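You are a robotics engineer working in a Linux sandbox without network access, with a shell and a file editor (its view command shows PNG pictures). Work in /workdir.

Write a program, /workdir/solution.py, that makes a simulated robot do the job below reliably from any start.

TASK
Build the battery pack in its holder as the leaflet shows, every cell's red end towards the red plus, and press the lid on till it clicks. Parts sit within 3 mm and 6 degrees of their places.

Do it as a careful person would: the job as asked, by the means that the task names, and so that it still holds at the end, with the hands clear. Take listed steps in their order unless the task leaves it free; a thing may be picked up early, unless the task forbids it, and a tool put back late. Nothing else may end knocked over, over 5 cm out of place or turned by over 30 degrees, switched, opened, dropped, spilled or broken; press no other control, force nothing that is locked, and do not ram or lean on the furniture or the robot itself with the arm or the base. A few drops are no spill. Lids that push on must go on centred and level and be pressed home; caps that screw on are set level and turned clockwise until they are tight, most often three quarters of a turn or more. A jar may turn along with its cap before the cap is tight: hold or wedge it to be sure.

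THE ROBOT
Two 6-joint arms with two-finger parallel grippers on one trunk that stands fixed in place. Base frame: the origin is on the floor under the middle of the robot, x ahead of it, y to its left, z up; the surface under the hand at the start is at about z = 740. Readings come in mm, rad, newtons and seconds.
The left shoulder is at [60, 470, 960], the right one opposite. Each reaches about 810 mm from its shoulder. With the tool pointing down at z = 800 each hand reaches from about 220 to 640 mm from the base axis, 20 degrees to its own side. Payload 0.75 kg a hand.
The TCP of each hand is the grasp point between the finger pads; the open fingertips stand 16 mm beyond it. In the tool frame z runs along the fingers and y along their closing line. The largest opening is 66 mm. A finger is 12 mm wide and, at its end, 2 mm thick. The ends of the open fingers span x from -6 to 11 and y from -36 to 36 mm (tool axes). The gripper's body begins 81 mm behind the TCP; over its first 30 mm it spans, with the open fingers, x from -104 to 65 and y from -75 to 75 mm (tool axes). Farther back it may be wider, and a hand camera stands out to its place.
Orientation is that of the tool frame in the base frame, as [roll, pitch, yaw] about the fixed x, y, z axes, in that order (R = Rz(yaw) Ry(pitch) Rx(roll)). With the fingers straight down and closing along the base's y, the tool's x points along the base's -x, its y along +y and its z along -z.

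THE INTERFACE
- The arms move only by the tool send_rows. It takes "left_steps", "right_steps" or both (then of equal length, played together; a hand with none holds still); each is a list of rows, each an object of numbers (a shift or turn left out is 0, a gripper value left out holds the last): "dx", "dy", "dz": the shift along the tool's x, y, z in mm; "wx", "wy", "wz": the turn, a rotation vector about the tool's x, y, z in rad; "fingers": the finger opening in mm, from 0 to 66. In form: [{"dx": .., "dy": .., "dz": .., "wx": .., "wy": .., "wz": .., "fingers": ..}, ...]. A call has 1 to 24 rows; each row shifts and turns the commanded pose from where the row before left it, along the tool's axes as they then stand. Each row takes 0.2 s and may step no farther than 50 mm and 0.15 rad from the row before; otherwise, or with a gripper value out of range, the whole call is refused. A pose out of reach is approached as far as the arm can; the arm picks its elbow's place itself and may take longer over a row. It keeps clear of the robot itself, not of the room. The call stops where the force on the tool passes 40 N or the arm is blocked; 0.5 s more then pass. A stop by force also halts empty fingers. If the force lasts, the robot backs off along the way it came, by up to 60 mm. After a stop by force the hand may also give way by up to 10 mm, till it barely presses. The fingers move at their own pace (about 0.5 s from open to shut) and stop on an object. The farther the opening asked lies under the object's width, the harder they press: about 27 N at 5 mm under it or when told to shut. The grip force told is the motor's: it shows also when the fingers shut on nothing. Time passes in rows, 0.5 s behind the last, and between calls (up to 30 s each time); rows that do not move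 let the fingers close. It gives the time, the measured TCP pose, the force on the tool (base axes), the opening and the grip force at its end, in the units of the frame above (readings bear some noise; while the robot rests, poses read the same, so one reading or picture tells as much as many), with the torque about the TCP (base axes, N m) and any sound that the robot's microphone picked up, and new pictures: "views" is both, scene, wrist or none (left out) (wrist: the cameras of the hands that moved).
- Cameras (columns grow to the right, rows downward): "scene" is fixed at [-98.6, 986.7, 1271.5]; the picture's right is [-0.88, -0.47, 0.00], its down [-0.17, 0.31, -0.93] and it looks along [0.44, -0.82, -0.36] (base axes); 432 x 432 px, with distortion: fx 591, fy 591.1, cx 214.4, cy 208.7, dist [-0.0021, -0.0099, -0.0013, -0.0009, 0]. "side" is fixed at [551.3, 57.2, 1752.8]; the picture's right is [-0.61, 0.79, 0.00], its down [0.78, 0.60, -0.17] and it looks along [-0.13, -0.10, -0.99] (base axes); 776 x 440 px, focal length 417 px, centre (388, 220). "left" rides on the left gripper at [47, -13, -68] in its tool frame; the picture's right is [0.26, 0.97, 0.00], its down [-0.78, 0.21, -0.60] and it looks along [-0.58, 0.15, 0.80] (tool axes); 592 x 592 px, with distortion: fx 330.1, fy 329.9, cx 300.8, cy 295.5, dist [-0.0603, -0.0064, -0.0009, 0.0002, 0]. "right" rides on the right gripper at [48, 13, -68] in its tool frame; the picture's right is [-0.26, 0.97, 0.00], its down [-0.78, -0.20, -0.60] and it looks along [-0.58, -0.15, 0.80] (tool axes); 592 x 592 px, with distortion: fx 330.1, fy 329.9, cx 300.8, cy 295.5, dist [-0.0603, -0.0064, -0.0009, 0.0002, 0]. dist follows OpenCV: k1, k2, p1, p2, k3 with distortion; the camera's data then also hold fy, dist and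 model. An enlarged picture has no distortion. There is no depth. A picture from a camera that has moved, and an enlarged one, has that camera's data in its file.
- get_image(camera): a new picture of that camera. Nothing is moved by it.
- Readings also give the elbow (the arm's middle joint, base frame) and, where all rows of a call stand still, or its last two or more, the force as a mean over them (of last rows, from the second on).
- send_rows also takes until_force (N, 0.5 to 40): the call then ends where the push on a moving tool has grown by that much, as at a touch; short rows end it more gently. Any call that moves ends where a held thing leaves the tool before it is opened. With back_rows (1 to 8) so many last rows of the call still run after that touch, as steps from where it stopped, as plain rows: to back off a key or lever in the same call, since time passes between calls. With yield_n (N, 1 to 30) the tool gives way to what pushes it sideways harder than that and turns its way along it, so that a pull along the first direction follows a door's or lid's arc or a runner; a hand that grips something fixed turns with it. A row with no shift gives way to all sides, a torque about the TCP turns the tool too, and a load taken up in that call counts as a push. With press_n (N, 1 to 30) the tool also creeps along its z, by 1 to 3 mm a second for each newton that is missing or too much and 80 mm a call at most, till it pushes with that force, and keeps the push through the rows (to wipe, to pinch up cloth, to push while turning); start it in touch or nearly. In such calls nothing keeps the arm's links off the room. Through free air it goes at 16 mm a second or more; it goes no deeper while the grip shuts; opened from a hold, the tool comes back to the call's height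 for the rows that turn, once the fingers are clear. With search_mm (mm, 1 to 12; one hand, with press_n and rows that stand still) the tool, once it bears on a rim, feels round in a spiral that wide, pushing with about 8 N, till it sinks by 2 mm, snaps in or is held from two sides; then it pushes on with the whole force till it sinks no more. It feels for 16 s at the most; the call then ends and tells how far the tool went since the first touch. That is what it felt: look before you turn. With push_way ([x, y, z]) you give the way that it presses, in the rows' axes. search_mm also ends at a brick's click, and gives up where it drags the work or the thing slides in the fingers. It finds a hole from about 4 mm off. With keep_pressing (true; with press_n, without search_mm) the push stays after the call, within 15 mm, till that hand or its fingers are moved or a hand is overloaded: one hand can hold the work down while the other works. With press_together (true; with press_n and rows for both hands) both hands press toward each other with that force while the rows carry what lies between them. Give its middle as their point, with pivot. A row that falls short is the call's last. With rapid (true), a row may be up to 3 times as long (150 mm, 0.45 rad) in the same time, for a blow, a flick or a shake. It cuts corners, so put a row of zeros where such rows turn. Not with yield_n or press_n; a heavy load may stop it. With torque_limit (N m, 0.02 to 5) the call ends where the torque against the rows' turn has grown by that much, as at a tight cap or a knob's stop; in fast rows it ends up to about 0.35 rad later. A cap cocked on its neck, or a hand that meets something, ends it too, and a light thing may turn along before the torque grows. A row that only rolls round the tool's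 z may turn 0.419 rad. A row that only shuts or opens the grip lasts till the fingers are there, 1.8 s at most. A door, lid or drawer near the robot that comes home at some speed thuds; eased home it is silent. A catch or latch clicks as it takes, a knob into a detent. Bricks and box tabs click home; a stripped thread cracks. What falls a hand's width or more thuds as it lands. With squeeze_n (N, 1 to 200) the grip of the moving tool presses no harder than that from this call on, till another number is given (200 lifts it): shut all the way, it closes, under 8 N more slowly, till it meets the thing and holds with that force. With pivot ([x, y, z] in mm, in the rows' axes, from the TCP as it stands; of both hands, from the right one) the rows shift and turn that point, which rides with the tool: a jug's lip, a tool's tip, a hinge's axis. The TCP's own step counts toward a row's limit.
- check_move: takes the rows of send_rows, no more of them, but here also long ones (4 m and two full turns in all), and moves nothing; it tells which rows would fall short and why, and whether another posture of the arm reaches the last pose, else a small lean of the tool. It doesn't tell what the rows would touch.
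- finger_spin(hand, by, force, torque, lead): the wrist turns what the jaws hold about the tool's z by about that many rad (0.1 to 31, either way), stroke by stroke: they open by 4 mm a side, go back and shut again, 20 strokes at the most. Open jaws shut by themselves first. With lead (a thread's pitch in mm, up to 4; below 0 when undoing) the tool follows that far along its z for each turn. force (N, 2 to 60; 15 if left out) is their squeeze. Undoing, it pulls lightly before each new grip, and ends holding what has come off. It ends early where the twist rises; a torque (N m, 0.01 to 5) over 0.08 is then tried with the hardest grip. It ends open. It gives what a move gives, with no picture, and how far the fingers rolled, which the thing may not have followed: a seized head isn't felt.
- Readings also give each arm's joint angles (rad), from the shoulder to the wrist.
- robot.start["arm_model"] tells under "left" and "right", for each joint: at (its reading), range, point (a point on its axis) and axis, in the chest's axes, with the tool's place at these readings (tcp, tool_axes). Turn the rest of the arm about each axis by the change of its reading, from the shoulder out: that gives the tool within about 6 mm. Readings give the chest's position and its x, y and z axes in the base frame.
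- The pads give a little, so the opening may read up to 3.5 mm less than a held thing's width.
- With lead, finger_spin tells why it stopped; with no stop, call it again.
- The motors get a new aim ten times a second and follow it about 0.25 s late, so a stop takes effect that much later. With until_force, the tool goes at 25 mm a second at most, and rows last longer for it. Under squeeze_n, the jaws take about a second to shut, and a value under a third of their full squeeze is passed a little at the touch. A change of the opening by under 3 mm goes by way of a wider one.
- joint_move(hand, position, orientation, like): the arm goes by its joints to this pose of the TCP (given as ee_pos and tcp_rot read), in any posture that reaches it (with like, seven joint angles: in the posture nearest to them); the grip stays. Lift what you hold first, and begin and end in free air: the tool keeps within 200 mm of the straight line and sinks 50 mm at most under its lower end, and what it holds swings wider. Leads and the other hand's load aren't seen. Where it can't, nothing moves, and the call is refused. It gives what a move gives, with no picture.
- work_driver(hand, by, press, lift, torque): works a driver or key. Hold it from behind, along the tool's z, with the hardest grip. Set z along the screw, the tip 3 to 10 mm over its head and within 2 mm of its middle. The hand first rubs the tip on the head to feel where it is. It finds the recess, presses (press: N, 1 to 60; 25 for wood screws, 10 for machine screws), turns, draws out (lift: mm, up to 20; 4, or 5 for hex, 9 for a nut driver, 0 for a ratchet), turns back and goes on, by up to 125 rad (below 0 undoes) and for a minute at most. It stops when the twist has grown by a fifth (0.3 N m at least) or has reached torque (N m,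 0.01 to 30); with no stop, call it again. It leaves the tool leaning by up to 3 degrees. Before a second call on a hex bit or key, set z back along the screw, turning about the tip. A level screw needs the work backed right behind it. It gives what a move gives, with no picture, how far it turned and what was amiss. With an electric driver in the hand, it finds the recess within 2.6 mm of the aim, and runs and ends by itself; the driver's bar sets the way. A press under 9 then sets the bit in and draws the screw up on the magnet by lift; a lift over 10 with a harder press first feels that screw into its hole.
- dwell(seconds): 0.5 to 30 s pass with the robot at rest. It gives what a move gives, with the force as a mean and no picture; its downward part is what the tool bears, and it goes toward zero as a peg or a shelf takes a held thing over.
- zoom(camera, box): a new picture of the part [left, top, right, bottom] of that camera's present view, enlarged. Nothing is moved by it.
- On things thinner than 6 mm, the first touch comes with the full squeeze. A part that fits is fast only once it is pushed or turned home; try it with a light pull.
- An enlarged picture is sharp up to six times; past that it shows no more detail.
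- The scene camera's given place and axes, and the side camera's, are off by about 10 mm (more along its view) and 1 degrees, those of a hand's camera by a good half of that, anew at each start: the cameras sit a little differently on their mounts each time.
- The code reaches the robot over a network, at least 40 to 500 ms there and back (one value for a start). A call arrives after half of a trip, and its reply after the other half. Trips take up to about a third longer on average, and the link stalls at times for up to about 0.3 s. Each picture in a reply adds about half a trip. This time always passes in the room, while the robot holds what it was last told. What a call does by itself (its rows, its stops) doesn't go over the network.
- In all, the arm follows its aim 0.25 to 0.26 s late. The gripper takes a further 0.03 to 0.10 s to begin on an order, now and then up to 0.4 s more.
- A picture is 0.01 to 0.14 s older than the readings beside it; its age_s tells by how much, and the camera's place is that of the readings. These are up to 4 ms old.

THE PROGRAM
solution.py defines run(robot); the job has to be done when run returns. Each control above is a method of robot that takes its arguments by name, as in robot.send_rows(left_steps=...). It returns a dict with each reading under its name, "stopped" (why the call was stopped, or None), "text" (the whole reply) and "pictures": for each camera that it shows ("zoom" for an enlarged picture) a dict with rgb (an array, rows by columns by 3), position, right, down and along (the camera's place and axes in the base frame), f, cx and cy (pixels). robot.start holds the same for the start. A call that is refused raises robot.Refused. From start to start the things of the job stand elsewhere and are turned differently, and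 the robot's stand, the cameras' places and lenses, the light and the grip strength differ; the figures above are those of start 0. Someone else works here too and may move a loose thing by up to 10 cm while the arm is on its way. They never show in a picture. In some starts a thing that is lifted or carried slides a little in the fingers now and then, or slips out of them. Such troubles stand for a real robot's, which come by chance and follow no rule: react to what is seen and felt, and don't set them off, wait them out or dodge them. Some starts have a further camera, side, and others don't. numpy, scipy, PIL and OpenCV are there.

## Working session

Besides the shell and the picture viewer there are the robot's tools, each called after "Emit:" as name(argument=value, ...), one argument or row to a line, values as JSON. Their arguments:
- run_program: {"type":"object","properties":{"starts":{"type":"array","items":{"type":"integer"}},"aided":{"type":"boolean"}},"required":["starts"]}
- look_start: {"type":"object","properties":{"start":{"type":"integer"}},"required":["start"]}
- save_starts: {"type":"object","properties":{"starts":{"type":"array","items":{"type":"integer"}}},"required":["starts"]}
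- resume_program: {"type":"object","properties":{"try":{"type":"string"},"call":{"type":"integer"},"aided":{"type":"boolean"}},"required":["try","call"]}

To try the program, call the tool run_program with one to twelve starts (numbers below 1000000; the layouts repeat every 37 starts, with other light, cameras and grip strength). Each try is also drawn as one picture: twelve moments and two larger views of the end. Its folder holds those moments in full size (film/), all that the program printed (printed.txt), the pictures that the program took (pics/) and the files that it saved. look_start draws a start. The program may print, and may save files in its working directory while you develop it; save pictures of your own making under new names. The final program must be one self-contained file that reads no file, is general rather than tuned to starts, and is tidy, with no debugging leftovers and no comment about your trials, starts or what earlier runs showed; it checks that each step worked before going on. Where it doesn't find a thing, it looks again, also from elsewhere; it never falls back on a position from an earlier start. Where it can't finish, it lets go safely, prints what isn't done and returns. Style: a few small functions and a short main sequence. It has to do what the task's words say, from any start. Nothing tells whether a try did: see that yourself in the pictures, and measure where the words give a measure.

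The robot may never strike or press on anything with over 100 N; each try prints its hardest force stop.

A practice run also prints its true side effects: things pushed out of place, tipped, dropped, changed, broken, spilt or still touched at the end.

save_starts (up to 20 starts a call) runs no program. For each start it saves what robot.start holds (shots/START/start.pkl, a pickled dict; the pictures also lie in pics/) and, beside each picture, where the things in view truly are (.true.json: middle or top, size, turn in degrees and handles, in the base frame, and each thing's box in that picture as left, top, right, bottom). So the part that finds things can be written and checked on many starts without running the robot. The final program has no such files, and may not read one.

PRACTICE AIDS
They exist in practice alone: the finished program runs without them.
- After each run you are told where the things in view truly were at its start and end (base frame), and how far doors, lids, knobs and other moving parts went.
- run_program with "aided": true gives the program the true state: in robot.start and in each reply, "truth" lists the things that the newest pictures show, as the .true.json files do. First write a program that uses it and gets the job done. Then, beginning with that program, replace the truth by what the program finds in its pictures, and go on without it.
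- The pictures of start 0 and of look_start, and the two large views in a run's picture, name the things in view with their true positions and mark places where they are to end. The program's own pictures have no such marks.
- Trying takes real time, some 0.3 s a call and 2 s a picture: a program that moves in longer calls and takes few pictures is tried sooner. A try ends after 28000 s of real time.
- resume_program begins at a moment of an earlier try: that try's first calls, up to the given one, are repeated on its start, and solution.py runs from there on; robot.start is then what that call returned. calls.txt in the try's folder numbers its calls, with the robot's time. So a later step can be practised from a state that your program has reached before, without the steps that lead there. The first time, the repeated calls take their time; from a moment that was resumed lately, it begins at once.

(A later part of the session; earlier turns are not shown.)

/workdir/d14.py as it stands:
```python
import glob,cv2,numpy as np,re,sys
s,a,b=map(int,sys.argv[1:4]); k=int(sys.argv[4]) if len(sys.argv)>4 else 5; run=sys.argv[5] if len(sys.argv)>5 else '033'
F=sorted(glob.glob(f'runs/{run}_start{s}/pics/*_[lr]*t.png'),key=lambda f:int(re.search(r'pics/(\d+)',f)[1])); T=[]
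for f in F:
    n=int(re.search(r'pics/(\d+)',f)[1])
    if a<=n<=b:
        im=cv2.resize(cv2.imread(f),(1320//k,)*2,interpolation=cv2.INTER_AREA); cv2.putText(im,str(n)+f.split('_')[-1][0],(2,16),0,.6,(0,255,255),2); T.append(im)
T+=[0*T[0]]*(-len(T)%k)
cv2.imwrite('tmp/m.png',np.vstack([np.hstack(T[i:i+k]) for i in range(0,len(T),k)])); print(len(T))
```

```bash
cd /workdir; cat src/h_plan.py src/f_world.py; cat mock2.py; ls runs/034_start292/pics | tail -12
```

```text
# ---------------------------------------------------------------- planning

class Grips:
    """Ways to hold a kind of part, as tool poses in its axes with a cost for each.

    The fingers close across a width about the line y = middle, or crosswise to
    that, and reach down to one of some heights, up to a shift along the part.
    The hand may lean by the pitch of a grip, and may roll about a pivot height:
    the part then turns with the pads, and is let go at such an end pose about its seat.
    """

    def __init__(self, kind, width, lows, shift, roll, pivot, middle=0.0, crosswise=False):
        self.width, self.spare = width, 4 if kind == "cell" else 9
        self.axes = pose(y=middle, yaw=90 * DEG * crosswise)
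        long, high = SHAPES[kind].high[int(crosswise)], SHAPES[kind].high[2]
        ways = []
        for face, pitch, share, low in itertools.product((0, 180), range(-49, 57, 7), np.linspace(-1, 1, 5), lows):
            tool = pose(share * shift, 0, low + 5.1 * abs(np.sin(pitch * DEG)), pitch=pitch * DEG) @ DOWN @ pose(*-TIP)
            end = carry(inverse(tool), np.array([-long, 0, high]))
            unseen = end[0] > 47 + .05 * (end[2] + 68) or end[0] < 14
            cost = (pitch - 20) ** 2 / 700 + share ** 2 + unseen + 3 * crosswise
            ways.append((self.axes @ pose(yaw=face * DEG) @ tool, cost, high - low))
        self.poses, self.costs, overlaps = map(np.array, zip(*ways))
        shares = np.array([0, -.5, .5, -1, 1])
        rises = width / 2 * abs(np.sin(shares * roll * DEG)) * (kind != "cell")
        self.rolls, leans = (np.array([self.axes @ pose(z=height + rise, roll=share * roll * DEG) @ pose(z=-height)
                                       for share, rise in zip(shares, rises)]) @ inverse(self.axes)
                             for height in (pivot, 0 if kind == "cell" else SHAPES[kind].low[2]))
        self.risks = 3 * shares ** 2 + 3 * (5 + 2 * rises - overlaps[:, None]).clip(0) ** 2
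        turns = (0, np.pi) if kind in ("connector", "cutout") else (0,)
        drops = (5, 7, 9) if kind == "cell" else (0,)
        rolls = list(zip(leans, shares))[:1 if kind in ("shell", "lid") else None]
        ends = [(pose(z=drop, yaw=turn) @ roll, 3 * share ** 2 + .4 * (drop - drops[0]))
                for roll, share in rolls for turn in turns for drop in drops]
        self.ends, self.end_costs = map(np.array, zip(*ends))
        self.slid = self.spread(spread_of(1 if kind == "lid" else 3, .3, 3, 1, 5, .5))

    def spread(self, spread):
        """A spread about the pads' plane, in the part's axes."""
        return adjoint(self.axes) @ spread @ adjoint(self.axes).T


GRIPS = {"shell": [Grips("shell", 24.5, [4.5], 20, 8, 8, middle=-LANE / 2)],
         "plate": [Grips("plate", 2, [2.3], 18, 6, -5)],
         "board": [Grips("board", 3, [1.3], 42, 8, -5)],
         "connector": [Grips("connector", 18, [2.3, -1, -4], 6, 20, -6),
                       Grips("connector", 30, [-4], 2, 12, -6, crosswise=True)],
         "cutout": [Grips("cutout", 10, [2.3, -.7, -3.5], 2, 20, -6),
                    Grips("cutout", 20, [-3.5], 0, 16, -6, crosswise=True)],
         "cell": [Grips("cell", 18.2, [-3.8], 16, 16, 0)],
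         "lid": [Grips("lid", 13.8, [19], 50, 12, 22)]}
RELAY = 5.0  # the cost of putting a part down on the way
BATCH = 3000  # poses weighed at a time
BULK = np.array([[-104, 0, -94], [70, 0, -85], [0, 75, -90], [0, -75, -90], [0, 0, -HAND]])
Way = collections.namedtuple("Way", "cost taking thing arm grips grip direct")


def ease(arm, places, grips, opening, ignored):
    """The cost of holding a part at each of some places with each of some grips."""
    if len(places) > 1 and len(places) * len(grips) > BATCH:
        return np.concatenate([ease(arm, half, grips, opening, ignored) for half in np.array_split(places, 2)])
    tools = places[:, None] @ grips
    costs = arm.strain(tools) + .2 * arm.strain(raised(tools, 35))
    reached = costs < np.inf
    points = carry(tools[reached], hand_points(opening))
    things, table = arm.world.clearance(points, ignored), arm.world.headroom(points)
    fingers = np.minimum(things, table)[:, :FINGER_POINTS]
    body = np.minimum(things - 8, table - 18)[:, FINGER_POINTS:] / 2
    gaps = np.minimum(fingers.min(1), body.min(1))
    costs[reached] += np.where(gaps > -3, 3 * (1 - gaps).clip(0) ** 2, np.inf)
    for failed in arm.failures:
        apart = length(carry(tools, BULK) - carry(failed, BULK)).max(-1)
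        costs += 6 * np.exp(-(apart / 45) ** 2)
    return costs


def stopovers(world, loose):
    """Poses in front of the holder where one of some like parts can be put down, and a cost for each."""
    shape, front = loose[0].shape, world.holder.place()[0, 3]
    places = np.array([pose(front - back, y, TABLE - shape.low[2], yaw * DEG) for back in (110, 135, 160)
                       for y in range(-75, 76, 25) for yaw in range(0, 360, 20)])
    line = carry(places, np.linspace((shape.low[0], 0, 0), (shape.high[0], 0, 0), 7))
    gaps = [other.distance(line) for other in world.known() if [other] != loose]
    gaps += [length((line - stand)[..., :2]) - 45 for stand in world.stands] + [250 - (front - line[..., 0])]
    room = np.min(gaps, (0, 2)) - shape.high[1]
    return places, ((28 - room) / 8).clip(0) ** 2


def plan(world, loose, seat, relay):
    """The best way to bring one of some like parts to a seat, and the stopovers with the cost of going on from each."""
    stops, crowding = stopovers(world, loose)
    holds, setting, resting, ways = list(itertools.product(world.arms, GRIPS[loose[0].kind])), {}, {}, []
    for arm, grips in holds:
        ending = ease(arm, seat @ grips.ends, grips.poses, grips.width + grips.spare, loose).T + grips.end_costs
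        setting[arm, grips] = ending.min(1)
        resting[arm, grips] = ease(arm, stops, grips.poses, grips.width + 10, loose) + grips.costs
    onward = crowding + np.min([(resting[hold] + setting[hold]).min(1) for hold in holds], 0)
    for (arm, grips), thing in itertools.product(holds, loose):
        taking = ease(arm, thing.place() @ grips.rolls, grips.poses, grips.width + 8, [thing]).T + grips.risks
        by_table = relay + (resting[arm, grips].T + onward).min(1)
        for direct, rest in ((True, setting[arm, grips] + grips.costs), (False, by_table)):
            total = taking + rest[:, None]
            grip, roll = np.unravel_index(total.argmin(), total.shape)
            tool = grips.rolls[roll] @ grips.poses[grip]
            ways.append(Way(total.min(), taking[grip, roll], thing, arm, grips, tool, direct))
    return min(ways, key=lambda way: way.cost), (stops, onward)

# ---------------------------------------------------------------- the table

class World:
    """The things of the job, the two arms, and the room that is left between them."""

    def __init__(self, robot):
        self.errors = Filter()
        kinds = ["holder", "shell", "lid", "board", "connector", "cutout"] + 4 * ["plate"] + 9 * ["cell"]
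        self.things = [Thing(self.errors, kind) for kind in kinds]
        self.holder, self.shell, self.lid = self.things[:3]
        self.holder.put(None, pose(500, 0, TABLE, -90 * DEG), spread_of(100, 100, .3, .03, .03, 20))
        for thing in self.things[1:]:
            thing.put(None, self.holder.local @ pose(yaw=90 * DEG * (thing.kind == "plate")), 0)
        self.arms = [Arm(self, robot, name) for name in SIDES]
        self.busy, self.clicked = self.arms[0], False
        self.stands, self.bare, self.front, self.flank = [], [], 100, -220

    def known(self):
        return [thing for thing in self.things if thing.known]

    def missing(self):
        """Things whose place is not known, and that have not been sought in vain."""
        return [thing for thing in self.things if not thing.known and not thing.sought]

    def loose(self, kinds):
        return [thing for thing in self.known() if thing.kind in kinds and not thing.seated]

    def use(self, arm):
        for other in self.arms:
            if other is not arm:
                other.park()
        self.busy = arm
        return arm

    def bound_leaflet(self, thing):
        """The leaflet is taken to stand as close as it can: beside the lid, and behind the small parts."""
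        if thing is self.lid:
            corners = carry(inverse(self.holder.place()) @ thing.place(), thing.shape.corners)
            self.flank = corners[corners[:, 1] > 170, 0].max(initial=self.flank - 15) + 15
        elif thing.kind in ("connector", "cutout", "cell") and not thing.lost:
            self.bare.append(thing.place()[:3, 3])

    def headroom(self, points):
        """Heights over the table, the leaflet, the boxes beyond the tray, the robot's deck or its shoulders."""
        back, flat = inverse(self.holder.place()), points.reshape(-1, 3)
        along, across, height = carry(back, flat).T
        front, end = self.front, 345
        for spot in carry(back, np.reshape(self.bare, (-1, 3))):
            front = np.maximum(front, min(spot[1], 135) + 30 - .2 * abs(along - spot[0]))
            end = max(end, spot[0] + 30)
        leaflet = np.minimum(1.6 * (across - front), 20 * (along - self.flank)).clip(0, 280)
        boxes = (8 * (along - end)).clip(0, 80)
        deck = (6 * (225 - flat[:, 0])).clip(0, 100)
        shoulders = (6 * (155 - length(abs(flat[:, :2]) - shoulder(-1)[:2]))).clip(0, 240)
        return (height - np.max([leaflet, boxes, deck, shoulders], 0)).reshape(points.shape[:-1])

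    def clearance(self, points, ignored):
        """How far points are from the known things, up to 10 mm. The cutout topples easily, so it counts as larger."""
        flat = points.reshape(-1, 3)
        x, y, z = flat.T.astype("f4", order="C")
        gaps = np.full(len(flat), 10.0)
        for thing in self.known():
            if thing not in ignored:
                corners = carry(thing.place(), thing.shape.corners).astype("f4")
                low, high = corners.min(0) - 10, corners.max(0) + 10
                near = np.flatnonzero((z < high[2]) & (x > low[0]) & (x < high[0]) & (y > low[1]) & (y < high[1]))
                local, margin = carry(inverse(thing.place()), flat[near]).T, 2.5 * (thing.kind == "cutout")
                for faces in thing.shape.faces:
                    gaps[near] = np.minimum(gaps[near], (faces[:, :3] @ local + faces[:, 3:]).max(0) - margin)
        return gaps.reshape(points.shape[:-1])

    def vacant(self, kind, place):
        """Whether a part may lie here: on the table, and not inside another."""
        middle, margin = place[:3, 3], 15 if kind in ("plate", "cell") else 5
        return (carry(inverse(self.holder.place()), middle)[1] > -250 and (kind == "lid" or self.headroom(middle) > -60)
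                and min(thing.distance(middle) for thing in self.known()) > margin)
# whole job on the offline plant, with perfect sight
from lays import *
import dev,plant,traceback
from multiprocessing import Pool
class Bot:
    Refused=Exception
    def __init__(s,seed):
        s.p={n:plant.Plant(seed,n,read_tool(R.start,n)) for n in SIDES}; s.open={n:66. for n in SIDES}; s.width=0; s.calls=0; s.low=1e9; s.far=0
    def send_rows(s,**k):
        n=next(n for n in SIDES if n+'_steps' in k); s.calls+=1; s.p[n].trace=[]; r=s.p[n].send_rows(**k)
        for row in k[n+'_steps']:
            assert length([row.get(a,0) for a in ROW[:3]])<=50 and length([row.get(a,0) for a in ROW[3:]])<=.15
            if 'fingers' in row: s.open[n]=row["fingers"] or s.width
        r[n+'_opening']=s.open[n]; r[n+'_force']=r[n+'_moment']=0; r['stopped']=None; r['text']='click' if 'press_n' in k else ''
        s.far=np.maximum(s.far,np.maximum(LOWEST-np.array(s.p[n].trace),np.array(s.p[n].trace)-HIGHEST).max(0))
        return r
class FakeView:
    def __init__(s,arm): s.world=arm.world
    def track(s,*a): return True
    def moved(s,*a): return False
    def __bool__(s): return True
    def match(s,*a): return type("S",(),dict(amount=50))
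def f(seed):
    w=layout(seed); b=Bot(seed); out=[]; [w.bound_leaflet(t) for t in w.things]
    for a in w.arms: a.robot=b
    def lg(*a):
        if a[0]=='PLAN': out.append('%s%.0f%s%s'%(a[1][:2] if a[1] not in('plate','cell') else '',a[2],a[3][0],'' if a[-1] else '*'))
        if a[0]=='easiest' and abs(a[1])>8: out.append('(e%.0f)'%a[1])
        if a[0]=='route' and (a[1]>110 or a[2]): out.append('<%.0f,%d,%d>'%a[1:])
        if a[0]=='HOOK': out.append('hook%.0f'%a[1]); w.lid.local=pose(-25)@w.lid.local
    def sv(w):
        for t in w.things: t.known=True
    dev.log=lg; dev.View=FakeView; dev.survey=sv; dev.fmt=lambda P:''
    def mis(arm,things):
        for t in things: t.seated=True
    dev.misplaced=mis
    g0=Arm.grasp
    def gr(a,t,g): b.width=g.width; g0(a,t,g)
    Arm.grasp=gr
    try:
        for k,(kind,base,local) in enumerate(seats(w)):
            if k>=int(os.environ.get('FROM',0)): install(w,kind,base,local)
            else: t=w.loose([kind])[0]; t.put(base,local,0); t.seated=True
        install(w,'lid',w.shell,pose(z=7))
    except Trouble as e: out.append(str(e))
    Arm.grasp=g0
    return '%d (%d,%d) '%(seed,*w.holder.place()[:2,3])+' '.join(out)+' calls %d over %.2f'%(b.calls,b.far.max())
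for l in Pool(2).imap(f,[int(a) for a in sys.argv[1:]] or range(37)): print(l,flush=True)
959_right.json
959_right.png
974_right.json
974_right.png
978_right.json
978_right.png
992_right.json
992_right.png
995_right.json
995_right.png
998_right.json
998_right.png
```

View /workdir/runs/034_start292/film.png

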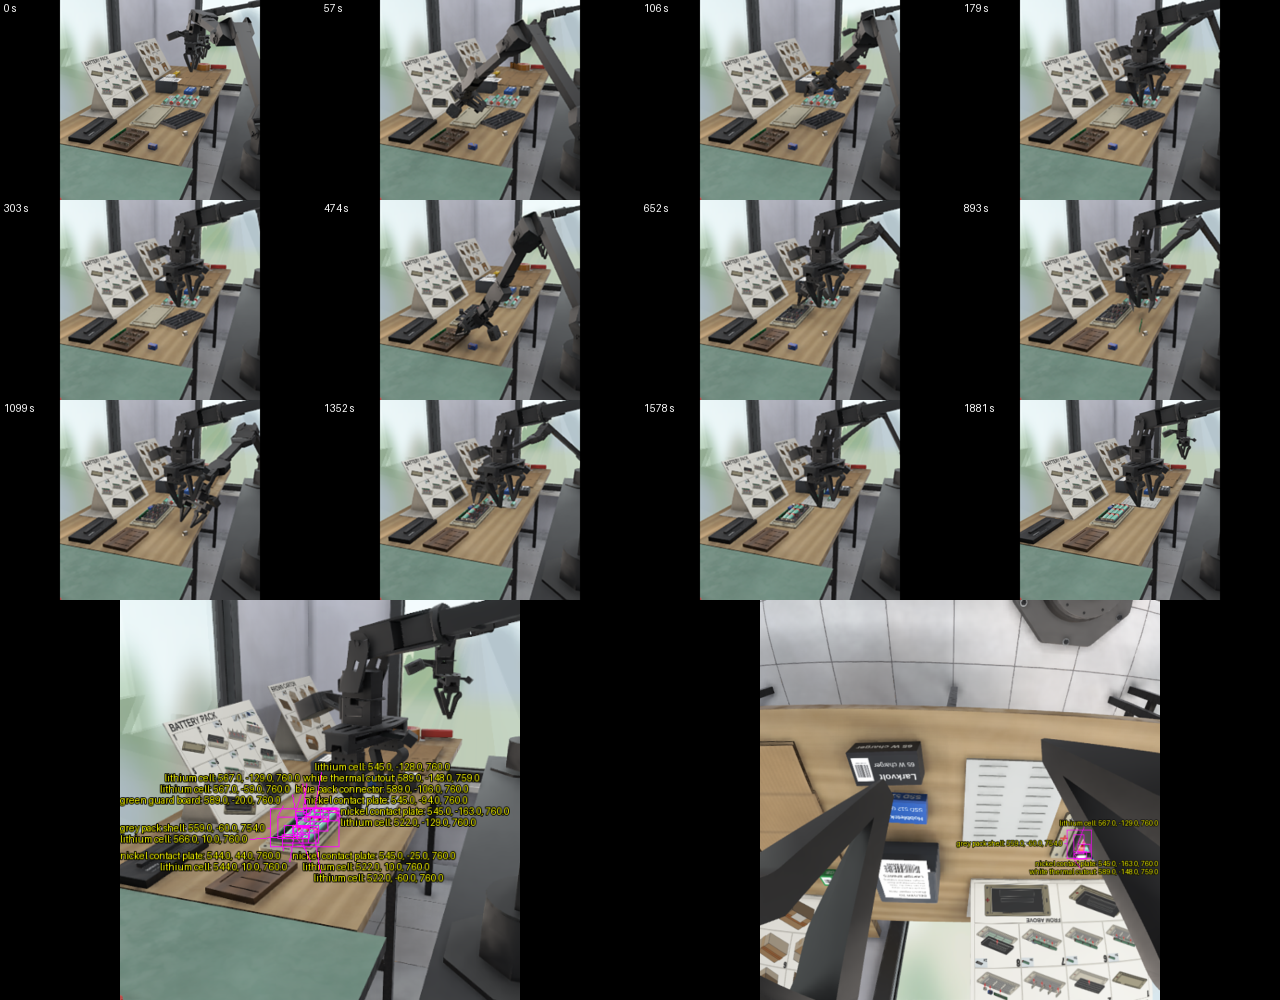

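```bash
cd /workdir; cat mk.sh; cat lays.py | head -60; time FROM=17 python mock2.py 33 18 20 29 32 34; cat src/e_kin.py; grep -n "HOOK" runs/032_start218/*.txt | head
```

```text
#!/bin/bash
# mk.sh [devmain.py [upto [checkpoint]]] : dev build with that main; without argument the final build
cd /workdir
if [ -n "$1" ]; then (cat src/*.py devlog.py; echo "UPTO = ${2:-99}; RESUME = '$3'"; cat $1) > solution.py; else cat src/*.py | grep -v '# dev$' > solution.py; fi
python -c "import ast;ast.parse(open('solution.py').read())"
import os; os.environ['OMP_NUM_THREADS']=os.environ['OPENBLAS_NUM_THREADS']='1'
from dev import *
class R: start=pickle.load(open('/workdir/shots/0/start.pkl','rb'))
LAY=pickle.load(open('/workdir/lay.pkl','rb'))
KIND={'shell':'shell','plate':'plate','board':'board','connector':'connector','cutout':'cutout','cell':'cell'}
def layout(s):
    L=LAY[s]; w=World(R); hx,hy=L['holder']; w.holder.local=pose(hx+5,hy,740,-90*DEG); w.holder.known=True
    cells=[]
    for t in L['things']:
        kind=t['name'].split()[-1]
        if kind not in KIND: continue
        th=next(x for x in w.things if x.kind==kind and not x.known); x,y,z=t['centre']
        th.put(None,pose(x,y,740+REST[kind],(t['yaw']+90*(kind=='plate'))*DEG),0); th.known=True
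        if kind=='cell': cells.append(th)
    if len(cells)==8:
        th=w.things[-1]; th.put(None,cells[6].local.copy(),0); th.local[:3,3]+=(cells[6].local[:3,3]-cells[0].local[:3,3])/3; th.known=True
    if L['lid']: w.lid.put(None,pose(*L['lid'][:2],740,L['lid'][2]*DEG),0); w.lid.known=True
    return w
33 (559,-60) liinfl hook-3 li22l* li4r calls 66 over 0.10
18 (509,90) liinfl hook-6 li3l <67,3,0> calls 42 over 0.00
20 (509,-111) liinfl hook-3 li12l* <31,6,0> li2r calls 72 over 0.00
29 (511,-8) liinfl hook-5 li9l calls 44 over 0.00
32 (509,-112) liinfl hook-3 liinfl hook-6 li11l* li2r calls 87 over 0.05
34 (509,88) liinfl hook-5 li10l <45,3,1> calls 44 over 0.01

# ---------------------------------------------------------------- the arms' build

SIDES = {"left": -1, "right": 1}
UPPER, FORE, HAND = np.array([59.5, 0, 300]), 300.0, 199.7
LOWEST = np.array([-1.6, -1.6, .56, -2.7, .25, -2.95])
HIGHEST = np.array([1.22, 1.18, 2.8, 2.7, 2.1, 2.95])


def shoulder(side):
    return np.array([60, -470.0 * side, 960])


def chain(side, joints):
    """The tool's pose, and each joint's twist in base axes."""
    turn, place, twists = np.eye(3), shoulder(side), []
    links = (0 * UPPER, UPPER, (0, 0, FORE), 0 * UPPER, 0 * UPPER, (0, 0, HAND))
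    for angle, axis, link in zip(joints, (2, 1, 1, 2, 1, 2), links):
        sense = side if axis == 2 else 1
        twists.append((place, sense * turn[:, axis]))
        turn = turn @ spin(axis, sense * angle)
        place = place + turn @ link
    points, axes = np.array(twists).transpose(1, 0, 2)
    return rigid(turn, place), np.c_[np.cross(points, axes), axes].T


def joints_for(side, tools):
    """Joint angles, elbow up, for tool poses; the elbow is past its limit where they are too far."""
    wrist = tools[..., :3, 3] - HAND * tools[..., :3, 2] - shoulder(side)
    upper, kink = length(UPPER), np.arctan2(UPPER[0], UPPER[2])
    bend = np.arccos(np.clip((length(wrist) ** 2 - upper ** 2 - FORE ** 2) / (2 * upper * FORE), -1, .96))
    swing = np.arctan2(wrist[..., 1], wrist[..., 0])
    lift = (np.arctan2(length(wrist[..., :2]), wrist[..., 2]) - kink
            - np.arctan2(FORE * np.sin(bend), upper + FORE * np.cos(bend)))
    rest = np.swapaxes(spin(2, swing) @ spin(1, lift + bend + kink), -1, -2) @ tools[..., :3, :3]
    return np.stack([side * swing, lift, bend + kink,
                     side * np.arctan2(rest[..., 1, 2], rest[..., 0, 2]),
                     np.arccos(np.clip(rest[..., 2, 2], -1, 1)),
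                     side * np.arctan2(rest[..., 2, 1], -rest[..., 2, 0])], -1)


def read_tool(reply, name):
    return rigid(Rotation.from_euler("xyz", reply[name + "_tcp_rot"]).as_matrix(), reply[name + "_ee_pos"])


def read_camera(data):
    axes = Rotation.from_matrix(np.array([data["right"], data["down"], data["along"]]).T)
    return rigid(axes.as_matrix(), data["position"])


class Joints(Frame):
    """The chain of an arm on its stand; its six errors are the offsets of the joint readings."""

    def __init__(self, errors, side, tool):
        foot = adjoint(pose(*shoulder(side)))
        stand = Frame(errors, spread=foot @ spread_of(1.5, 1.5, 1.5, .2, .55, 0) @ foot.T)
        super().__init__(errors, stand, spread=.04 ** 2 * np.eye(6))
        self.side, self.read, self.offset = side, joints_for(side, tool), np.zeros(6)

    def adjust(self, twist):
        self.offset = self.offset + twist

    def strayed(self):
        return self.offset

    def place_at(self, read):
        return self.parent.place() @ chain(self.side, read + self.offset)[0]

    def reading_for(self, places):
        return joints_for(self.side, inverse(self.parent.place()) @ places) - self.offset

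    def place(self):
        return self.place_at(self.read)

    def motion(self):
        motion = self.parent.motion()
        motion[:, self.slot] = adjoint(self.parent.place()) @ chain(self.side, self.read + self.offset)[1]
        return motion
runs/032_start218/log.txt:2095:[986] HOOK -2.02 (726.9 185.1 740.3 | -0.2 0.0 -89.6) (-52.6 16.4 36.6 | -0.0 -49.0 75.0) [-50.    26.    23.65]
runs/032_start218/log.txt:2125:[1011] HOOK -4.72 (700.2 184.4 740.4 | -0.1 0.1 -82.5) (-28.4 13.3 32.9 | 0.0 42.0 -105.0) [-25.    26.    23.21]
real	0m16.883s
user	0m24.509s
sys	0m4.610s
```

```bash
cd /workdir; cat src/g_look.py
```

```text
# ---------------------------------------------------------------- looking

# How high each kind of part rests over the table, and the share of its edges that must show for a find.
REST = {"shell": 0, "lid": 0, "plate": 15, "board": 15, "cell": 15, "connector": 9, "cutout": 8.5}
SURE = {"holder": .42, "shell": .45, "lid": .7, "plate": .8, "board": .75, "cell": .7, "connector": .7, "cutout": .87}
ANYWHERE = spread_of(30, 30, 0, 0, 0, 20)
MOVED = spread_of(5, 4, .7, .5, .5, 4)
BUMPED = spread_of(2.5, 2.5, 1.5, .7, .5, .7)


class View:
    """What a hand's camera shows while its arm stands still."""

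    def __init__(self, arm):
        arm.note(arm.robot.dwell(seconds=.5))
        data = arm.robot.get_image(camera=arm.name)["pictures"][arm.name]
        self.arm, self.world, self.camera, self.picture = arm, arm.world, arm.camera, Picture(data)
        log_view(self)  # dev

    def seen(self, place):
        return inverse(self.camera.place()) @ place

    def covers(self, thing):
        others = [other for other in self.world.known() + [self.arm.tool] if other is not thing]
        return [(other.shape, self.seen(other.place()), 1.0) for other in others]

    def sight(self, thing, place, spread):
        """A thing matched near a pose in camera axes. A match that lies along a known twin is a mistake for that."""
        sighting, half = Sighting(self.picture, thing.shape, place, spread, self.covers(thing)), thing.shape.high[0]
        for twin in self.world.known():
            if twin.kind == thing.kind and thing not in (twin, self.arm.held):
                back = inverse(self.seen(twin.place()))
                eye, ends = back[:3, 3], carry(back @ sighting.place, np.outer((-1, 1), (half, 0, 0)))
                along, across, _ = (eye + (ends - eye) * eye[2] / (eye[2] - ends[:, 2:])).T
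                if abs(along.mean()) < half + 8 and abs(across).max() < 7:
                    sighting.support = 0.0
        return sighting

    def match(self, thing, slack=0.0, shift=np.eye(4)):
        return self.sight(thing, self.seen(thing.place() @ shift), self.world.errors.doubt(self.camera, thing) + slack)

    def track(self, thing, least, slack=None, margin=.05):
        """Refines the place of a thing, which may have shifted by a slack; tells if it is there."""
        best = self.match(thing)
        if slack is not None:
            shifted = self.match(thing, slack)
            if shifted.support > max(least, best.support + margin):
                log("shifted", best.support, shifted.support)  # dev
                thing.loosen(slack)
                best = shifted
        log_sight(self, thing, best, best.support > least)  # dev
        if best.support > least:
            self.world.errors.learn(self.camera, thing, best)
        return best.support > least

    def guess(self, thing, place, spread):
        """A sighting near a pose read off this picture, so that only the camera's slant and distance are in doubt."""
        ray = inverse(self.seen(place))[:3, 3] / length(self.seen(place)[:3, 3])
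        unseen = block_diag(np.outer(ray, ray), 1, 1, 0) @ adjoint(inverse(place)) @ self.camera.motion()
        return self.sight(thing, self.seen(place), spread + unseen @ self.world.errors.spread @ unseen.T)

    def variants(self, thing, sighting):
        """The best of a sighting and of those slid off it, as lanes and bays look alike; and that one turned round."""
        long, found = thing.shape.patch[0], [sighting]
        across = [pose(y=side * LANE) for side in (-1, 1) if thing.kind == "shell"]
        along = [pose(x=share * long) for share in (-.3, -.2, -.1, .1, .2, .3)]
        for shifts in (across, along) if long > 100 and sighting.support > .3 else ():
            spread = spread_of(long / 25, 1, 1, .3, .3, 1)
            slid = [self.sight(thing, found[0].place @ shift, spread) for shift in shifts]
            found = [max(found + slid, key=lambda each: each.support * min(each.amount, .8 * sighting.amount))]
        if thing.shape.marks:
            found.append(self.sight(thing, found[0].place @ pose(yaw=np.pi), spread_of(2, 1.5, 1, .5, .5, 1)))
        return found

    def candidates(self, thing, centre, reach, count, upright):
        """Sightings of things of one kind near a point, the best first."""
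        shape, covers, found = thing.shape, self.covers(thing), []
        rough = upright + spread_of(3 + shape.patch[0] / 25, 2 + shape.patch[0] / 50, 0, 0, 0, 2 + 130 / shape.patch[0])
        for hit in patches(self.picture, self.camera.place(), shape.patch, centre, reach, covers, count):
            hit = hit @ pose(yaw=np.pi * (np.cos(heading(hit) - heading(thing.place())) < 0))
            tries = [self.guess(thing, hit @ pose(yaw=turn), rough) for turn in (0, np.pi)[:1 + bool(shape.marks)]]
            tries += self.variants(thing, max(tries, key=lambda sighting: sighting.support))
            for sighting in tries:
                sighting.way = right_way_round(self.picture, shape, sighting.place, covers) if shape.marks else 1
            found.append(max(tries, key=lambda sighting: sighting.support + .3 * sighting.way))
        return sorted(found, key=lambda sighting: -sighting.support)

    def moved(self, thing):
        """Whether a loose thing shows better somewhere else close by than about where it was."""
        place, here, large = thing.place(), self.match(thing, MOVED), thing.shape.large
        found = self.candidates(thing, place[:3, 3], 120 if large else 25, 1, spread_of(0, 0, .7, .5, .5, 0))
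        found += self.variants(thing, here) if large else []
        return any(length(between(self.seen(place), each.place) * (1, 1, 0, 0, 0, 10)) > 6
                   and each.amount > here.amount / 2 and each.support > max(SURE[thing.kind], here.support + .05)
                   for each in found)

    def plain(self, kind, sighting):
        """Whether a sighting shows a whole part of a kind beyond doubt."""
        ends = carry(sighting.place, np.outer((-1, 1), (min(SHAPES[kind].high[0], 55), 0, 0)))
        return (sighting.support > SURE[kind] and sighting.amount > 4 and sighting.way > .3
                and self.picture.shows(self.picture.pixels(ends), 20).all()
                and (kind not in ("plate", "board") or right_colours(self.picture, kind, sighting.place)))

    def adopt(self, thing, place, spread, sighting):
        thing.put(None, place, ANYWHERE + spread)
        self.world.errors.learn(self.camera, thing, sighting)
        thing.known = True

    def find(self, kind, centre):
        """Gives a place to each unknown thing of a kind that this picture shows on the table or in its stand."""
        wanted = [thing for thing in self.world.things if thing.kind == kind and not thing.known]
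        if not wanted:
            return
        unsure = any(thing.lost for thing in wanted) and REST[kind] == 15
        upright = spread_of(0, 0, 4 if unsure else .7, .5, .5, 0)
        middle = np.r_[centre[:2], TABLE + REST[kind] - 4 * unsure]
        for sighting in self.candidates(wanted[0], middle, 270, len(wanted) + 2, upright):
            place = self.camera.place() @ sighting.place
            plain = self.plain(kind, sighting) and self.world.vacant(kind, place)
            log_sight(self, wanted[0] if wanted else kind, sighting, plain)  # dev
            if wanted and plain:
                thing = wanted.pop(0)
                self.adopt(thing, pose(*place[:2, 3], middle[2], heading(place)), upright, sighting)
                self.world.bound_leaflet(thing)

    def find_fallen(self, thing):
        """Looks for a lost thing on top of the holder and the pack."""
        holder, lying = self.world.holder, spread_of(0, 0, 5, 4, 4, 0)
        alike = [other for other in self.world.known() if other.kind == thing.kind]
        middle = holder.place()[:3, 3] + (0, 0, BASE + (WALL if self.world.shell.seated else 4) - thing.shape.low[2])
        for sighting in self.candidates(thing, middle, 150, len(alike) + 2, lying):
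            place = self.camera.place() @ sighting.place
            plain = self.plain(thing.kind, sighting) and holder.distance(place[:3, 3]) < 15
            plain = plain and all(length((other.place() - place)[:3, 3]) > 13 for other in alike)
            log_sight(self, thing, sighting, plain)  # dev
            if plain:
                return self.adopt(thing, place, lying, sighting)


VIEW_TURNS = np.array([spin(2, yaw * DEG) @ spin(0, roll * DEG) @ spin(1, pitch * DEG) @ DOWN[:3, :3]
                       for yaw in range(0, 360, 20) for roll in (-30, -15, 0, 15, 30)
                       for pitch in (-30, -15, 0, 15, 30, 45)])


def viewpoints(arm, point, distance):
    """Tool poses that have a point above the fingers in the picture, with a cost for each."""
    ray = arm.mount[:3, :3] @ (0, -.37, .93)
    tools = rigid(VIEW_TURNS, point - VIEW_TURNS @ (arm.mount[:3, 3] + distance * ray))
    cost = arm.strain(tools) + 8 * (1 + (VIEW_TURNS @ ray)[:, 2])
    cost[arm.world.headroom(carry(tools, arm.points())).min(1) < 50] = np.inf
    return tools, cost


def look_from(arm, tool):
    """The view from a pose; None where the arm does not get there."""
    try:
        arm.world.use(arm).travel(tool)
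    except Setback:
        return None
    return View(arm)


def look_at(world, point, distance, arms):
    """Takes the arm that has the easiest view of a point there."""
    choices = []
    for arm in arms:
        tools, cost = viewpoints(arm, point, distance)
        cost += .3 * length(arm.solve(tools) - arm.joints.read) + .5 * arm.parked
        choices.append((cost.min(), arm, tools[cost.argmin()]))
    cost, arm, tool = min(choices, key=lambda choice: choice[0])
    return look_from(arm, tool) if cost < np.inf else None


def see_pack(view):
    """Refines where the holder, the shell and what is in it are."""
    world = view.world
    world.shell.loosen(spread_of(.2, .2, 0, 0, 0, .05))
    for thing in world.known():
        if thing.seated or thing is world.holder:
            if not thing.shape.large or view.match(thing).amount > 25:
                view.track(thing, .35, BUMPED if thing is world.shell else None, .1)


def meet_fingers(arm):
    """Sightings of the fingers' outlines at two openings, which tell where the camera sits; or none."""
    pictures = []
    for opening in (42, 66):
        arm.fingers(opening)
        pictures.append((View(arm).picture, arm.tool.shape))
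    spread = adjoint(arm.mount) @ spread_of(2, 2, 3, .4, .4, .4) @ adjoint(arm.mount).T
    fits = []
    for shift in itertools.product(range(-9, 10, 6), range(-9, 10, 6), range(-14, 15, 7)):
        first = Sighting(*pictures[1], inverse(arm.mount @ pose(*shift)), spread, [])
        fits.append((first, Sighting(*pictures[0], first.place, spread / 50, [])))
    best = max(fits, key=lambda pair: pair[0].support + pair[1].support)
    log("fingers", [g.support for g in best], between(arm.mount, inverse(best[0].place)) / [1, 1, 1, DEG, DEG, DEG])  # dev
    return best if best[0].support + best[1].support > 1.4 else ()


class Calibration:
    """Sightings of the fingers and of the holder, to which the arms' errors are fitted all at once."""

    def __init__(self, world):
        self.world, self.errors, self.spread, self.notes = world, world.errors, world.errors.spread.copy(), []

    def fit(self):
        """Gives how far each sighting then lies from what is believed."""
        now = {arm: arm.joints.read for arm in self.world.arms}
        for _ in range(4):
            back = -np.concatenate([frame.strayed() for frame in self.errors.frames])
            change, spread, misses = back.copy(), self.spread.copy(), []
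            for arm, read, thing, sighting in self.notes:
                arm.joints.read, slot = read, arm.tool.slot
                change[slot], spread[slot], spread[:, slot], spread[slot, slot] = back[slot], 0, 0, PLAY
                change, spread = self.errors.weigh(change, spread, arm.camera, thing, sighting)
                believed = inverse(arm.camera.place()) @ thing.place()
                misses.append(length(between(sighting.place, believed)[:3]) * (thing is self.world.holder))
            self.errors.adjust(change)
        self.errors.spread = spread
        for arm, read in now.items():
            arm.joints.read = read
        return np.array(misses)

    def add(self, arm, thing, sighting):
        """Takes a sighting in, and drops those that are faint beside it or do not fit the rest."""
        self.notes.append((arm, arm.joints.read, thing, sighting))
        best = max(note[3].support for note in self.notes if note[:3:2] == (arm, thing))
        self.notes = [note for note in self.notes if note[:3:2] != (arm, thing) or note[3].support > .77 * best]
        misses = self.fit()
        log("misses", misses)  # dev
        if self.count(arm) > 3 and misses.max() > 2:
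            del self.notes[misses.argmax()]
            self.fit()

    def count(self, arm):
        return sum(note[:3:2] == (arm, self.world.holder) for note in self.notes)

    def see_holder(self, view, centre, reach):
        holder = self.world.holder
        found = [each for each in view.candidates(holder, centre, reach, 2, spread_of(0, 0, .3, .1, .1, 0))
                 if each.way > 0 or holder.known and each.place[:3, 0] @ view.seen(holder.place())[:3, 0] > .9]
        if holder.known:
            found.append(view.match(holder, spread_of(8, 8, 4, 1, 1, 1.5)))
        for sighting in sorted(found, key=lambda sighting: -sighting.support)[:1]:
            log_sight(view, holder, sighting, sighting.support > SURE["holder"])  # dev
            if sighting.support > SURE["holder"]:
                self.add(view.arm, holder, sighting)
                holder.known = True

    def meet(self, arm):
        """Finds fingers and holder with an arm whose errors are not known yet."""
        fingers = ()
        for shift in ((0, 0), (0, 80), (0, -80), (60, 0), (-60, 0), (50, 120), (50, -120)):
            centre = self.world.holder.place()[:3, 3] + (*shift, 0)
            view = look_at(self.world, centre, 330, [arm])
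            if view and not fingers:
                fingers = meet_fingers(arm)
                for sighting in fingers:
                    self.add(arm, arm.tool, sighting)
                view = View(arm)
            if view and fingers:
                self.see_holder(view, centre, 200)
            if self.count(arm):
                return
        raise Trouble("the holder was not found")

    def learn(self, arm):
        """Looks at the holder from many sides."""
        self.meet(arm)
        visited = [arm.joints.read]
        for distance in 2 * (300, 260, 230, 280, 220, 250):
            centre = self.world.holder.place()[:3, 3]
            tools, cost = viewpoints(arm, centre, distance)
            apart = length((arm.solve(tools)[:, None] - visited) * (1, 1, 1, 1, 1.5, .5)).min(1)
            if view := look_from(arm, tools[(cost - 2.5 * apart.clip(None, .6 * len(visited))).argmin()]):
                self.see_holder(view, centre, 70)
            visited.append(arm.joints.read)
            if self.count(arm) == 7:
                return
        if self.count(arm) < 5:
            raise Trouble("the arms could not be calibrated")


# Points to look at, from the holder, which together cover the table.
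SPOTS = ((-140, 0), (-30, 250), (-190, 250), (170, 240), (90, 40), (110, 380), (-110, 370), (260, 290),
         (-20, -270), (-130, -270), (60, -270), (-170, 120), (60, 150), (-170, -130))


def survey(world):
    """Seeks the missing parts: where they were last, then all over the table, and only then on top of the pack."""
    middle = world.holder.place()[:3, 3]
    spots = [(np.r_[thing.place()[:2, 3], TABLE], 260) for thing in world.missing() if thing.lost]
    spots += [(middle + (*spot, 0), distance) for distance in (320, 250) for spot in SPOTS]
    for spot, distance in spots:
        if world.missing() and (view := look_at(world, spot, distance, world.arms)):
            for kind in REST:
                if world.shell.known or kind == "shell":
                    view.find(kind, spot)
    for distance, aside in itertools.product((280, 220), (0, -70, 70)):
        fallen = [thing for thing in world.missing() if thing.lost and thing.kind not in ("plate", "board")]
        if fallen and (view := look_at(world, middle + (0, aside, 0), distance, world.arms)):
            see_pack(view)
            for thing in fallen:
                view.find_fallen(thing)
    for thing in world.missing():
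        thing.sought = True
```

```bash
cd /workdir; cat src/f_arm.py; grep -n "LID_TOP\|TIP =\|def hand_points" -A3 src/b_shapes.py src/d_world.py | head -80
```

```text
# ---------------------------------------------------------------- moving an arm

SAG = np.array([1, 1.024, 1, 1, 1, 1])  # each joint's resting angle over its aim
CREEP = np.array([.04, .016, .14, .02, .08, .01])  # the share of its lag that a stuck joint makes up in a step
NUDGES = rigid(np.broadcast_to(np.eye(3), (15 * 15 * 25, 3, 3)), np.mgrid[-7:8, -7:8, -20:5].reshape(3, -1).T)
WEIGHTS = np.array([1, 1, .4, 50, 50, 40])
PLAY = spread_of(.3, .3, .3, .09, .09, .09)
PINCHED = spread_of(1.8, .3, .6, 1.5, 1, .5)
ROW = ("dx", "dy", "dz", "wx", "wy", "wz")


def slack(joints):
    """How far friction keeps each joint from its aim."""
    return 1e-3 * np.array([3.1, 14.2 + 12.6 * joints[1], 8.7, 2.8, 5.2, 4.2])


class Arm:
    """An arm with soft joints, which stick within some slack of their aim and creep from there."""

    def __init__(self, world, robot, name):
        self.world, self.robot, self.name, self.side = world, robot, name, SIDES[name]
        tool = read_tool(robot.start, name)
        self.mount = inverse(tool) @ read_camera(robot.start["pictures"][name])
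        self.joints = Joints(world.errors, self.side, tool)
        self.tool = Frame(world.errors, self.joints, spread=PLAY)
        self.camera = Frame(world.errors, self.tool, self.mount, spread_of(4, 4, 7, .4, .4, .4))
        self.aim, self.held, self.grips, self.parked, self.failures = self.joints.read, None, None, False, []
        self.note(robot.start)

    def note(self, reply):
        read = joints_for(self.side, read_tool(reply, self.name))
        self.tool.fade(np.exp(-length(read - self.joints.read) / .8), PLAY)
        self.joints.read, self.reply, self.opening = read, reply, reply[self.name + "_opening"]
        self.tool.shape = hand_shape(round(self.opening, 1))

    def solve(self, tools):
        """The joint readings at which the tool truly has these poses."""
        return self.joints.reading_for(tools @ inverse(self.tool.local))

    def strain(self, tools):
        """A cost that grows near the joints' limits, and is endless past them."""
        joints = self.solve(tools)
        spare = np.minimum(joints - LOWEST, HIGHEST - joints)
        return np.where(spare.min(-1) > 0, (1 - spare / .5).clip(0) ** 2 @ (2, 2, 3, 1, 2, 1), np.inf)

    def rows(self, aim):
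        """Rows that take the aim there. A cell goes slowly, since it would roll far if it fell."""
        pace = .35 if self.held and self.held.kind == "cell" else 1
        for count in itertools.count(1):
            poses = [chain(self.side, joints)[0] for joints in np.linspace(self.aim, aim, count + 1)]
            steps = np.array([between(*pair) for pair in itertools.pairwise(poses)])
            if length(steps[:, :3]).max() < 45 * pace and length(steps[:, 3:]).max() < .14:
                self.aim = aim
                return [dict(zip(ROW, step)) for step in steps.round(6).tolist()]

    def send(self, rows, **options):
        """Plays rows, and tells whether they ran to their end."""
        for first in range(0, len(rows), 24):
            self.note(self.robot.send_rows(**{self.name + "_steps": rows[first:first + 24]}, **options))
            if self.reply["stopped"]:
                self.aim = self.joints.read
                return False
        return True

    def follow(self, path, free=True):
        """Leads the joints through readings, each aim set beyond them by the slack."""
        rows, last = [], self.joints.read
        start = last  # dev
        for joints in path:
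            way = np.sign(joints - last) * (abs(joints - last) > 1.5e-3)
            taut, aim = (np.where(way, (at + way * slack(at)) / SAG, self.aim) for at in (last, joints))
            if abs(taut - self.aim).max() > .008 and abs(joints - last).max() < .08:
                rows += self.rows(taut)
            rows += self.rows(aim)
            last = np.where(way, joints, last)
        ended = self.send(rows)
        log_move(self, start, last, "F", way < 0, way != 0, free)  # dev
        if ended and free:
            miss = (self.joints.read - last) * abs(way)
            self.aim = self.aim + miss - .4 * miss.clip(-.015, .015)
        return ended

    def glide(self, *goals, free=True):
        """Goes straight from pose to pose."""
        poses = []
        for start, goal in itertools.pairwise((self.tool.place(), *goals)):
            twist = between(start, goal)
            count = int(max(length(twist[:3]), 100 * length(twist[3:])) / 6) + 1
            poses += [start @ nudge(twist * share) for share in np.linspace(0, 1, count + 1)[1:]]
        return self.follow(self.solve(np.array(poses)), free)

    def lift(self, height):
        """Goes straight up; the first stretch may still be in touch with something."""
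        start = self.tool.place()
        self.glide(raised(start, 14), free=False)
        self.glide(raised(start, height))

    def shift(self, frame, goal, free=True):
        """Takes a frame on the tool to a pose close by. The aim does not turn, which would jolt the arm."""
        start, room = self.joints.read, slack(self.joints.read)
        effect = adjoint(inverse(frame.place())) @ self.joints.motion()[:, self.joints.slot] * WEIGHTS[:, None]
        aims = joints_for(self.side, NUDGES @ chain(self.side, self.aim)[0])
        pulls = aims * SAG - start
        moves = pulls - (1 - CREEP) * pulls.clip(-room, room)
        unsure = .11 * (pulls.clip(-room, room) - (self.aim * SAG - start).clip(-room, room))
        misses = moves @ effect.T - between(frame.place(), goal) * WEIGHTS
        best = (length(misses) ** 2 + unsure ** 2 @ (effect ** 2).sum(0)).argmin()
        ended = self.send(self.rows(aims[best]))
        log_move(self, start, start + moves[best], "S", moves[best] < 0, abs(pulls[best]) > room, free, between(goal, frame.place())[:3])  # dev
        if ended and free:
            self.aim = self.aim + np.where(abs(pulls[best]) > room, .7, .3) * (self.joints.read - start - moves[best])

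    def square(self, frame, goal, tolerance):
        """Comes down on a pose anew till a frame on the tool is turned like it, to within an angle."""
        for _ in range(4):
            log("square", between(frame.place(), goal) / [1, 1, 1, DEG, DEG, DEG])  # dev
            miss = between(frame.place(), goal)
            if self.reply["stopped"] or length(miss[3:] * (.3, .5, 1)) < tolerance and length(miss[:3]) < 6:
                return
            tool = goal @ inverse(frame.place()) @ self.tool.place()
            self.glide(raised(tool, 7), tool)

    def approach(self, frame, goal, tolerance):
        """Lets a frame on the tool down to a pose in short steps; gives how far off it ends sideways."""
        for _ in range(7):
            miss = frame.place()[:3, 3] - goal[:3, 3]
            if self.reply["stopped"] or miss[2] < 1.2 and (length(miss[:2]) < tolerance or miss[2] < -1.2):
                break
            self.shift(frame, raised(goal, max(0, miss[2] - 3)))
        return length((frame.place() - goal)[:2, 3])

    def points(self):
        """Points on the hand, and along the edges of what it holds."""
        if not self.held:
            return hand_points(self.opening)
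        corners = self.held.shape.corners
        edges = np.linspace(corners, corners * (-1, 1, 1), 4).reshape(-1, 3)
        return np.r_[hand_points(self.opening), carry(self.held.local, edges)]

    def climb(self, stations):
        """Tool poses that lead up, over some stations and down to the last of them, and their cost."""
        legs = itertools.pairwise(self.solve(np.array(stations)))
        path = np.concatenate([np.linspace(a, b, int(abs(b - a).max() / .09) + 1, endpoint=False) for a, b in legs])
        tools = np.array([self.joints.place_at(joints) @ self.tool.local for joints in path] + stations[-1:])
        lifts = maximum_filter1d((55 - self.world.headroom(carry(tools, self.points())).min(1)).clip(0), 3)
        poses = [raised(tools[0], lift) for lift in np.arange(20, lifts[0], 20)]
        poses += [raised(tool, lift) for tool, lift in zip(tools, lifts)]
        poses = np.array(poses + [raised(tools[-1], lift) for lift in np.arange(0, lifts[-1], 20)[::-1]])
        beyond = np.isinf(self.strain(poses)).sum()
        return poses, length(np.diff(poses[:, :3, 3], axis=0)).sum() + 4 * lifts.max() + 100 * beyond

    def route(self, goal):
        """The best way to a pose. It may draw back towards the robot at either end, to pass before the leaflet."""
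        start, routes = self.tool.place(), []
        for first, last in itertools.product((0, 90, 180, 270), (0, 90, 180)):
            stations = [pose(x=-back) @ start for back in range(0, first + 1, 45)]
            stations += [pose(x=-back) @ goal for back in range(last, -1, -45)]
            if first + last == 0 or routes[0][0][:, 2, 3].max() > max(start[2, 3], goal[2, 3]) + 60:
                routes.append(self.climb(stations))
        best = min(range(len(routes)), key=lambda k: routes[k][1]); log("route", routes[best][0][:, 2, 3].max() - max(start[2, 3], goal[2, 3]), best, np.isinf(self.strain(routes[best][0])).sum())  # dev
        return min(routes, key=lambda route: route[1])[0]

    def travel(self, goal):
        self.parked = False
        for _ in range(3):
            ended = self.follow(self.solve(self.route(goal)))
            if self.held:
                self.check_hold()
            if ended and length(between(self.tool.place(), goal)[:3]) < 15:
                return
            if not ended:
                self.lift(25)
        self.failures.append(goal)
        raise Setback("an arm is held up")

    def park(self):
        if not self.parked:
            self.travel(pose(290, -400 * self.side, 1000, .3 * self.side) @ DOWN)
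            self.parked = True

    def fingers(self, opening):
        if not self.send([{"fingers": float(opening)}]):
            self.send([{"fingers": float(opening)}])

    def grasp(self, thing, grips):
        """Shuts the fingers, which turn a part square to their pads and centre it."""
        self.fingers(0)
        if self.opening > grips.width + 1:
            self.fingers(self.opening + 6)
            raise Setback(f"the fingers closed on more than the {thing.kind}")
        local = inverse(self.tool.place()) @ thing.place() @ grips.axes
        across = np.array([0, np.sign(local[1, 1]), 0])
        along = local[:3, 0] * (1, 0, 1) / length(local[::2, 0])
        turn = np.c_[along, across, np.cross(along, across)]
        pinched = rigid(turn, TIP - turn @ (carry(inverse(local), TIP) * (1, 0, 1)))
        thing.put(self.tool, pinched @ inverse(grips.axes), grips.spread(PINCHED))
        self.held, self.grips = thing, grips
        log("grasp", thing.kind, self.opening, fmt(inverse(thing.local) @ DOWN), "was", fmt(grips.axes @ inverse(local) @ DOWN))  # dev

    def check_hold(self):
        if self.opening < self.grips.width / 2:
            thing, self.held = self.held, None
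            thing.lose()
            raise Setback(f"the {thing.kind} is not in the hand")
src/b_shapes.py:51:LID_TOP, BAR_TOP = 17.3, 27.4
src/b_shapes.py:52:TIP = np.array([3.3, 0, 16])  # between the fingertips, in tool axes
src/b_shapes.py-53-RISES = (0, 2, 4, 7, 10, 14, 19, 26, 35, 45, 55)
src/b_shapes.py-54-FINGER_POINTS = 4 * len(RISES)
src/b_shapes.py-55-ALONG, ACROSS = [0, 2], [1, 3]
--
src/b_shapes.py:120:    body, bar = block(-110.5, 110.5, -47.8, 47.8, 0, LID_TOP), block(-69.4, 69.4, -6.9, 6.9, LID_TOP, BAR_TOP)
src/b_shapes.py:121:    label = np.array([[(x, y, LID_TOP) for x in range(-72, 73, 3)] for y in np.arange(-38, -13, 1.5)])
src/b_shapes.py-122-    return Shape([body, bar], [(body, "dark")], [(sides(bar[4:]), "light")],
src/b_shapes.py-123-                 (222, 98, 9, "dark"), (label, "print"))
src/b_shapes.py-124-
--
src/b_shapes.py:143:def hand_points(opening):
src/b_shapes.py-144-    """Points on the fingers, the cameras and the rail, which must stay clear of things."""
src/b_shapes.py-145-    fingers = [finger_section(side, opening, rise)[1::2] for side in (1, -1) for rise in RISES]
src/b_shapes.py-146-    body = [(x, y, z) for x, z, half in ((-104, -94, 22), (-80, -88, 22), (65, -56, 30), (45, -56, 30),
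```

```bash
cd /workdir; python d14.py 261 400 640 6 034; sed -n 470,620p runs/034_start261/calls.txt | awk '{printf "%s:%s:%s ",$1,$2,substr($4,1,3)}'
```

```text
54
470:782.5:get 471:787.0:sen 472:790.9:sen 473:792.1:dwe 474:792.4:get 475:794.5:sen 476:795.7:dwe 477:796.0:get 478:798.1:sen 479:799.3:dwe 480:799.5:get 481:802.5:sen 482:803.7:dwe 483:803.9:get 484:807.0:sen 485:808.2:dwe 486:808.5:get 487:811.7:sen 488:812.9:dwe 489:813.1:get 490:816.3:sen 491:817.6:dwe 492:817.8:get 493:821.6:sen 494:822.8:dwe 495:823.0:get 496:825.6:sen 497:826.8:dwe 498:827.0:get 499:830.8:sen 500:832.0:dwe 501:832.2:get 502:838.0:sen 503:840.9:sen 504:842.1:dwe 505:842.4:get 506:844.9:sen 507:846.1:dwe 508:846.3:get 509:848.9:sen 510:850.1:dwe 511:850.3:get 512:854.7:sen 513:857.2:sen 514:858.5:dwe 515:858.7:get 516:862.6:sen 517:863.8:dwe 518:864.0:get 519:867.5:sen 520:868.8:dwe 521:869.0:get 522:871.3:sen 523:872.5:dwe 524:872.7:get 525:875.5:sen 526:876.8:dwe 527:877.0:get 528:879.8:sen 529:881.0:dwe 530:881.2:get 531:884.3:sen 532:885.5:dwe 533:885.8:get 534:889.1:sen 535:890.3:dwe 536:890.5:get 537:893.9:sen 538:895.1:dwe 539:895.3:get 540:898.2:sen 541:899.4:dwe 542:899.6:get 543:903.1:sen 544:904.3:dwe 545:904.5:get 546:910.4:sen 547:913.6:sen 548:914.8:dwe 549:915.0:get 550:917.7:sen 551:918.9:dwe 552:919.1:get 553:922.9:sen 554:924.1:dwe 555:924.3:get 556:928.5:sen 557:931.0:sen 558:932.2:dwe 559:932.4:get 560:936.5:sen 561:937.7:dwe 562:937.9:get 563:942.0:sen 564:943.3:dwe 565:943.5:get 566:946.0:sen 567:947.2:dwe 568:947.4:get 569:950.2:sen 570:951.4:dwe 571:951.6:get 572:954.8:sen 573:956.0:dwe 574:956.2:get 575:958.8:sen 576:960.0:dwe 577:960.2:get 578:963.1:sen 579:964.3:dwe 580:964.6:get 581:967.4:sen 582:968.6:dwe 583:968.8:get 584:971.3:sen 585:972.8:sen 586:973.7:sen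 587:976.0:sen 588:977.2:dwe 589:977.5:get 590:985.0:sen 591:985.9:sen 592:987.1:dwe 593:987.5:get 594:993.0:sen 595:995.9:sen 596:997.1:dwe 597:997.3:get 598:1001.2:sen 599:1002.5:dwe 600:1002.7:get 601:1006.2:sen 602:1007.4:dwe 603:1007.7:get 604:1010.9:sen 605:1012.1:dwe 606:1012.3:get 607:1015.3:sen 608:1016.5:dwe 609:1016.7:get 610:1019.1:sen 611:1020.3:dwe 612:1020.5:get 613:1022.6:sen 614:1023.8:dwe 615:1024.0:get 616:1026.5:sen 617:1027.7:dwe 618:1027.9:get 619:1030.6:sen 620:1031.8:dwe 
```

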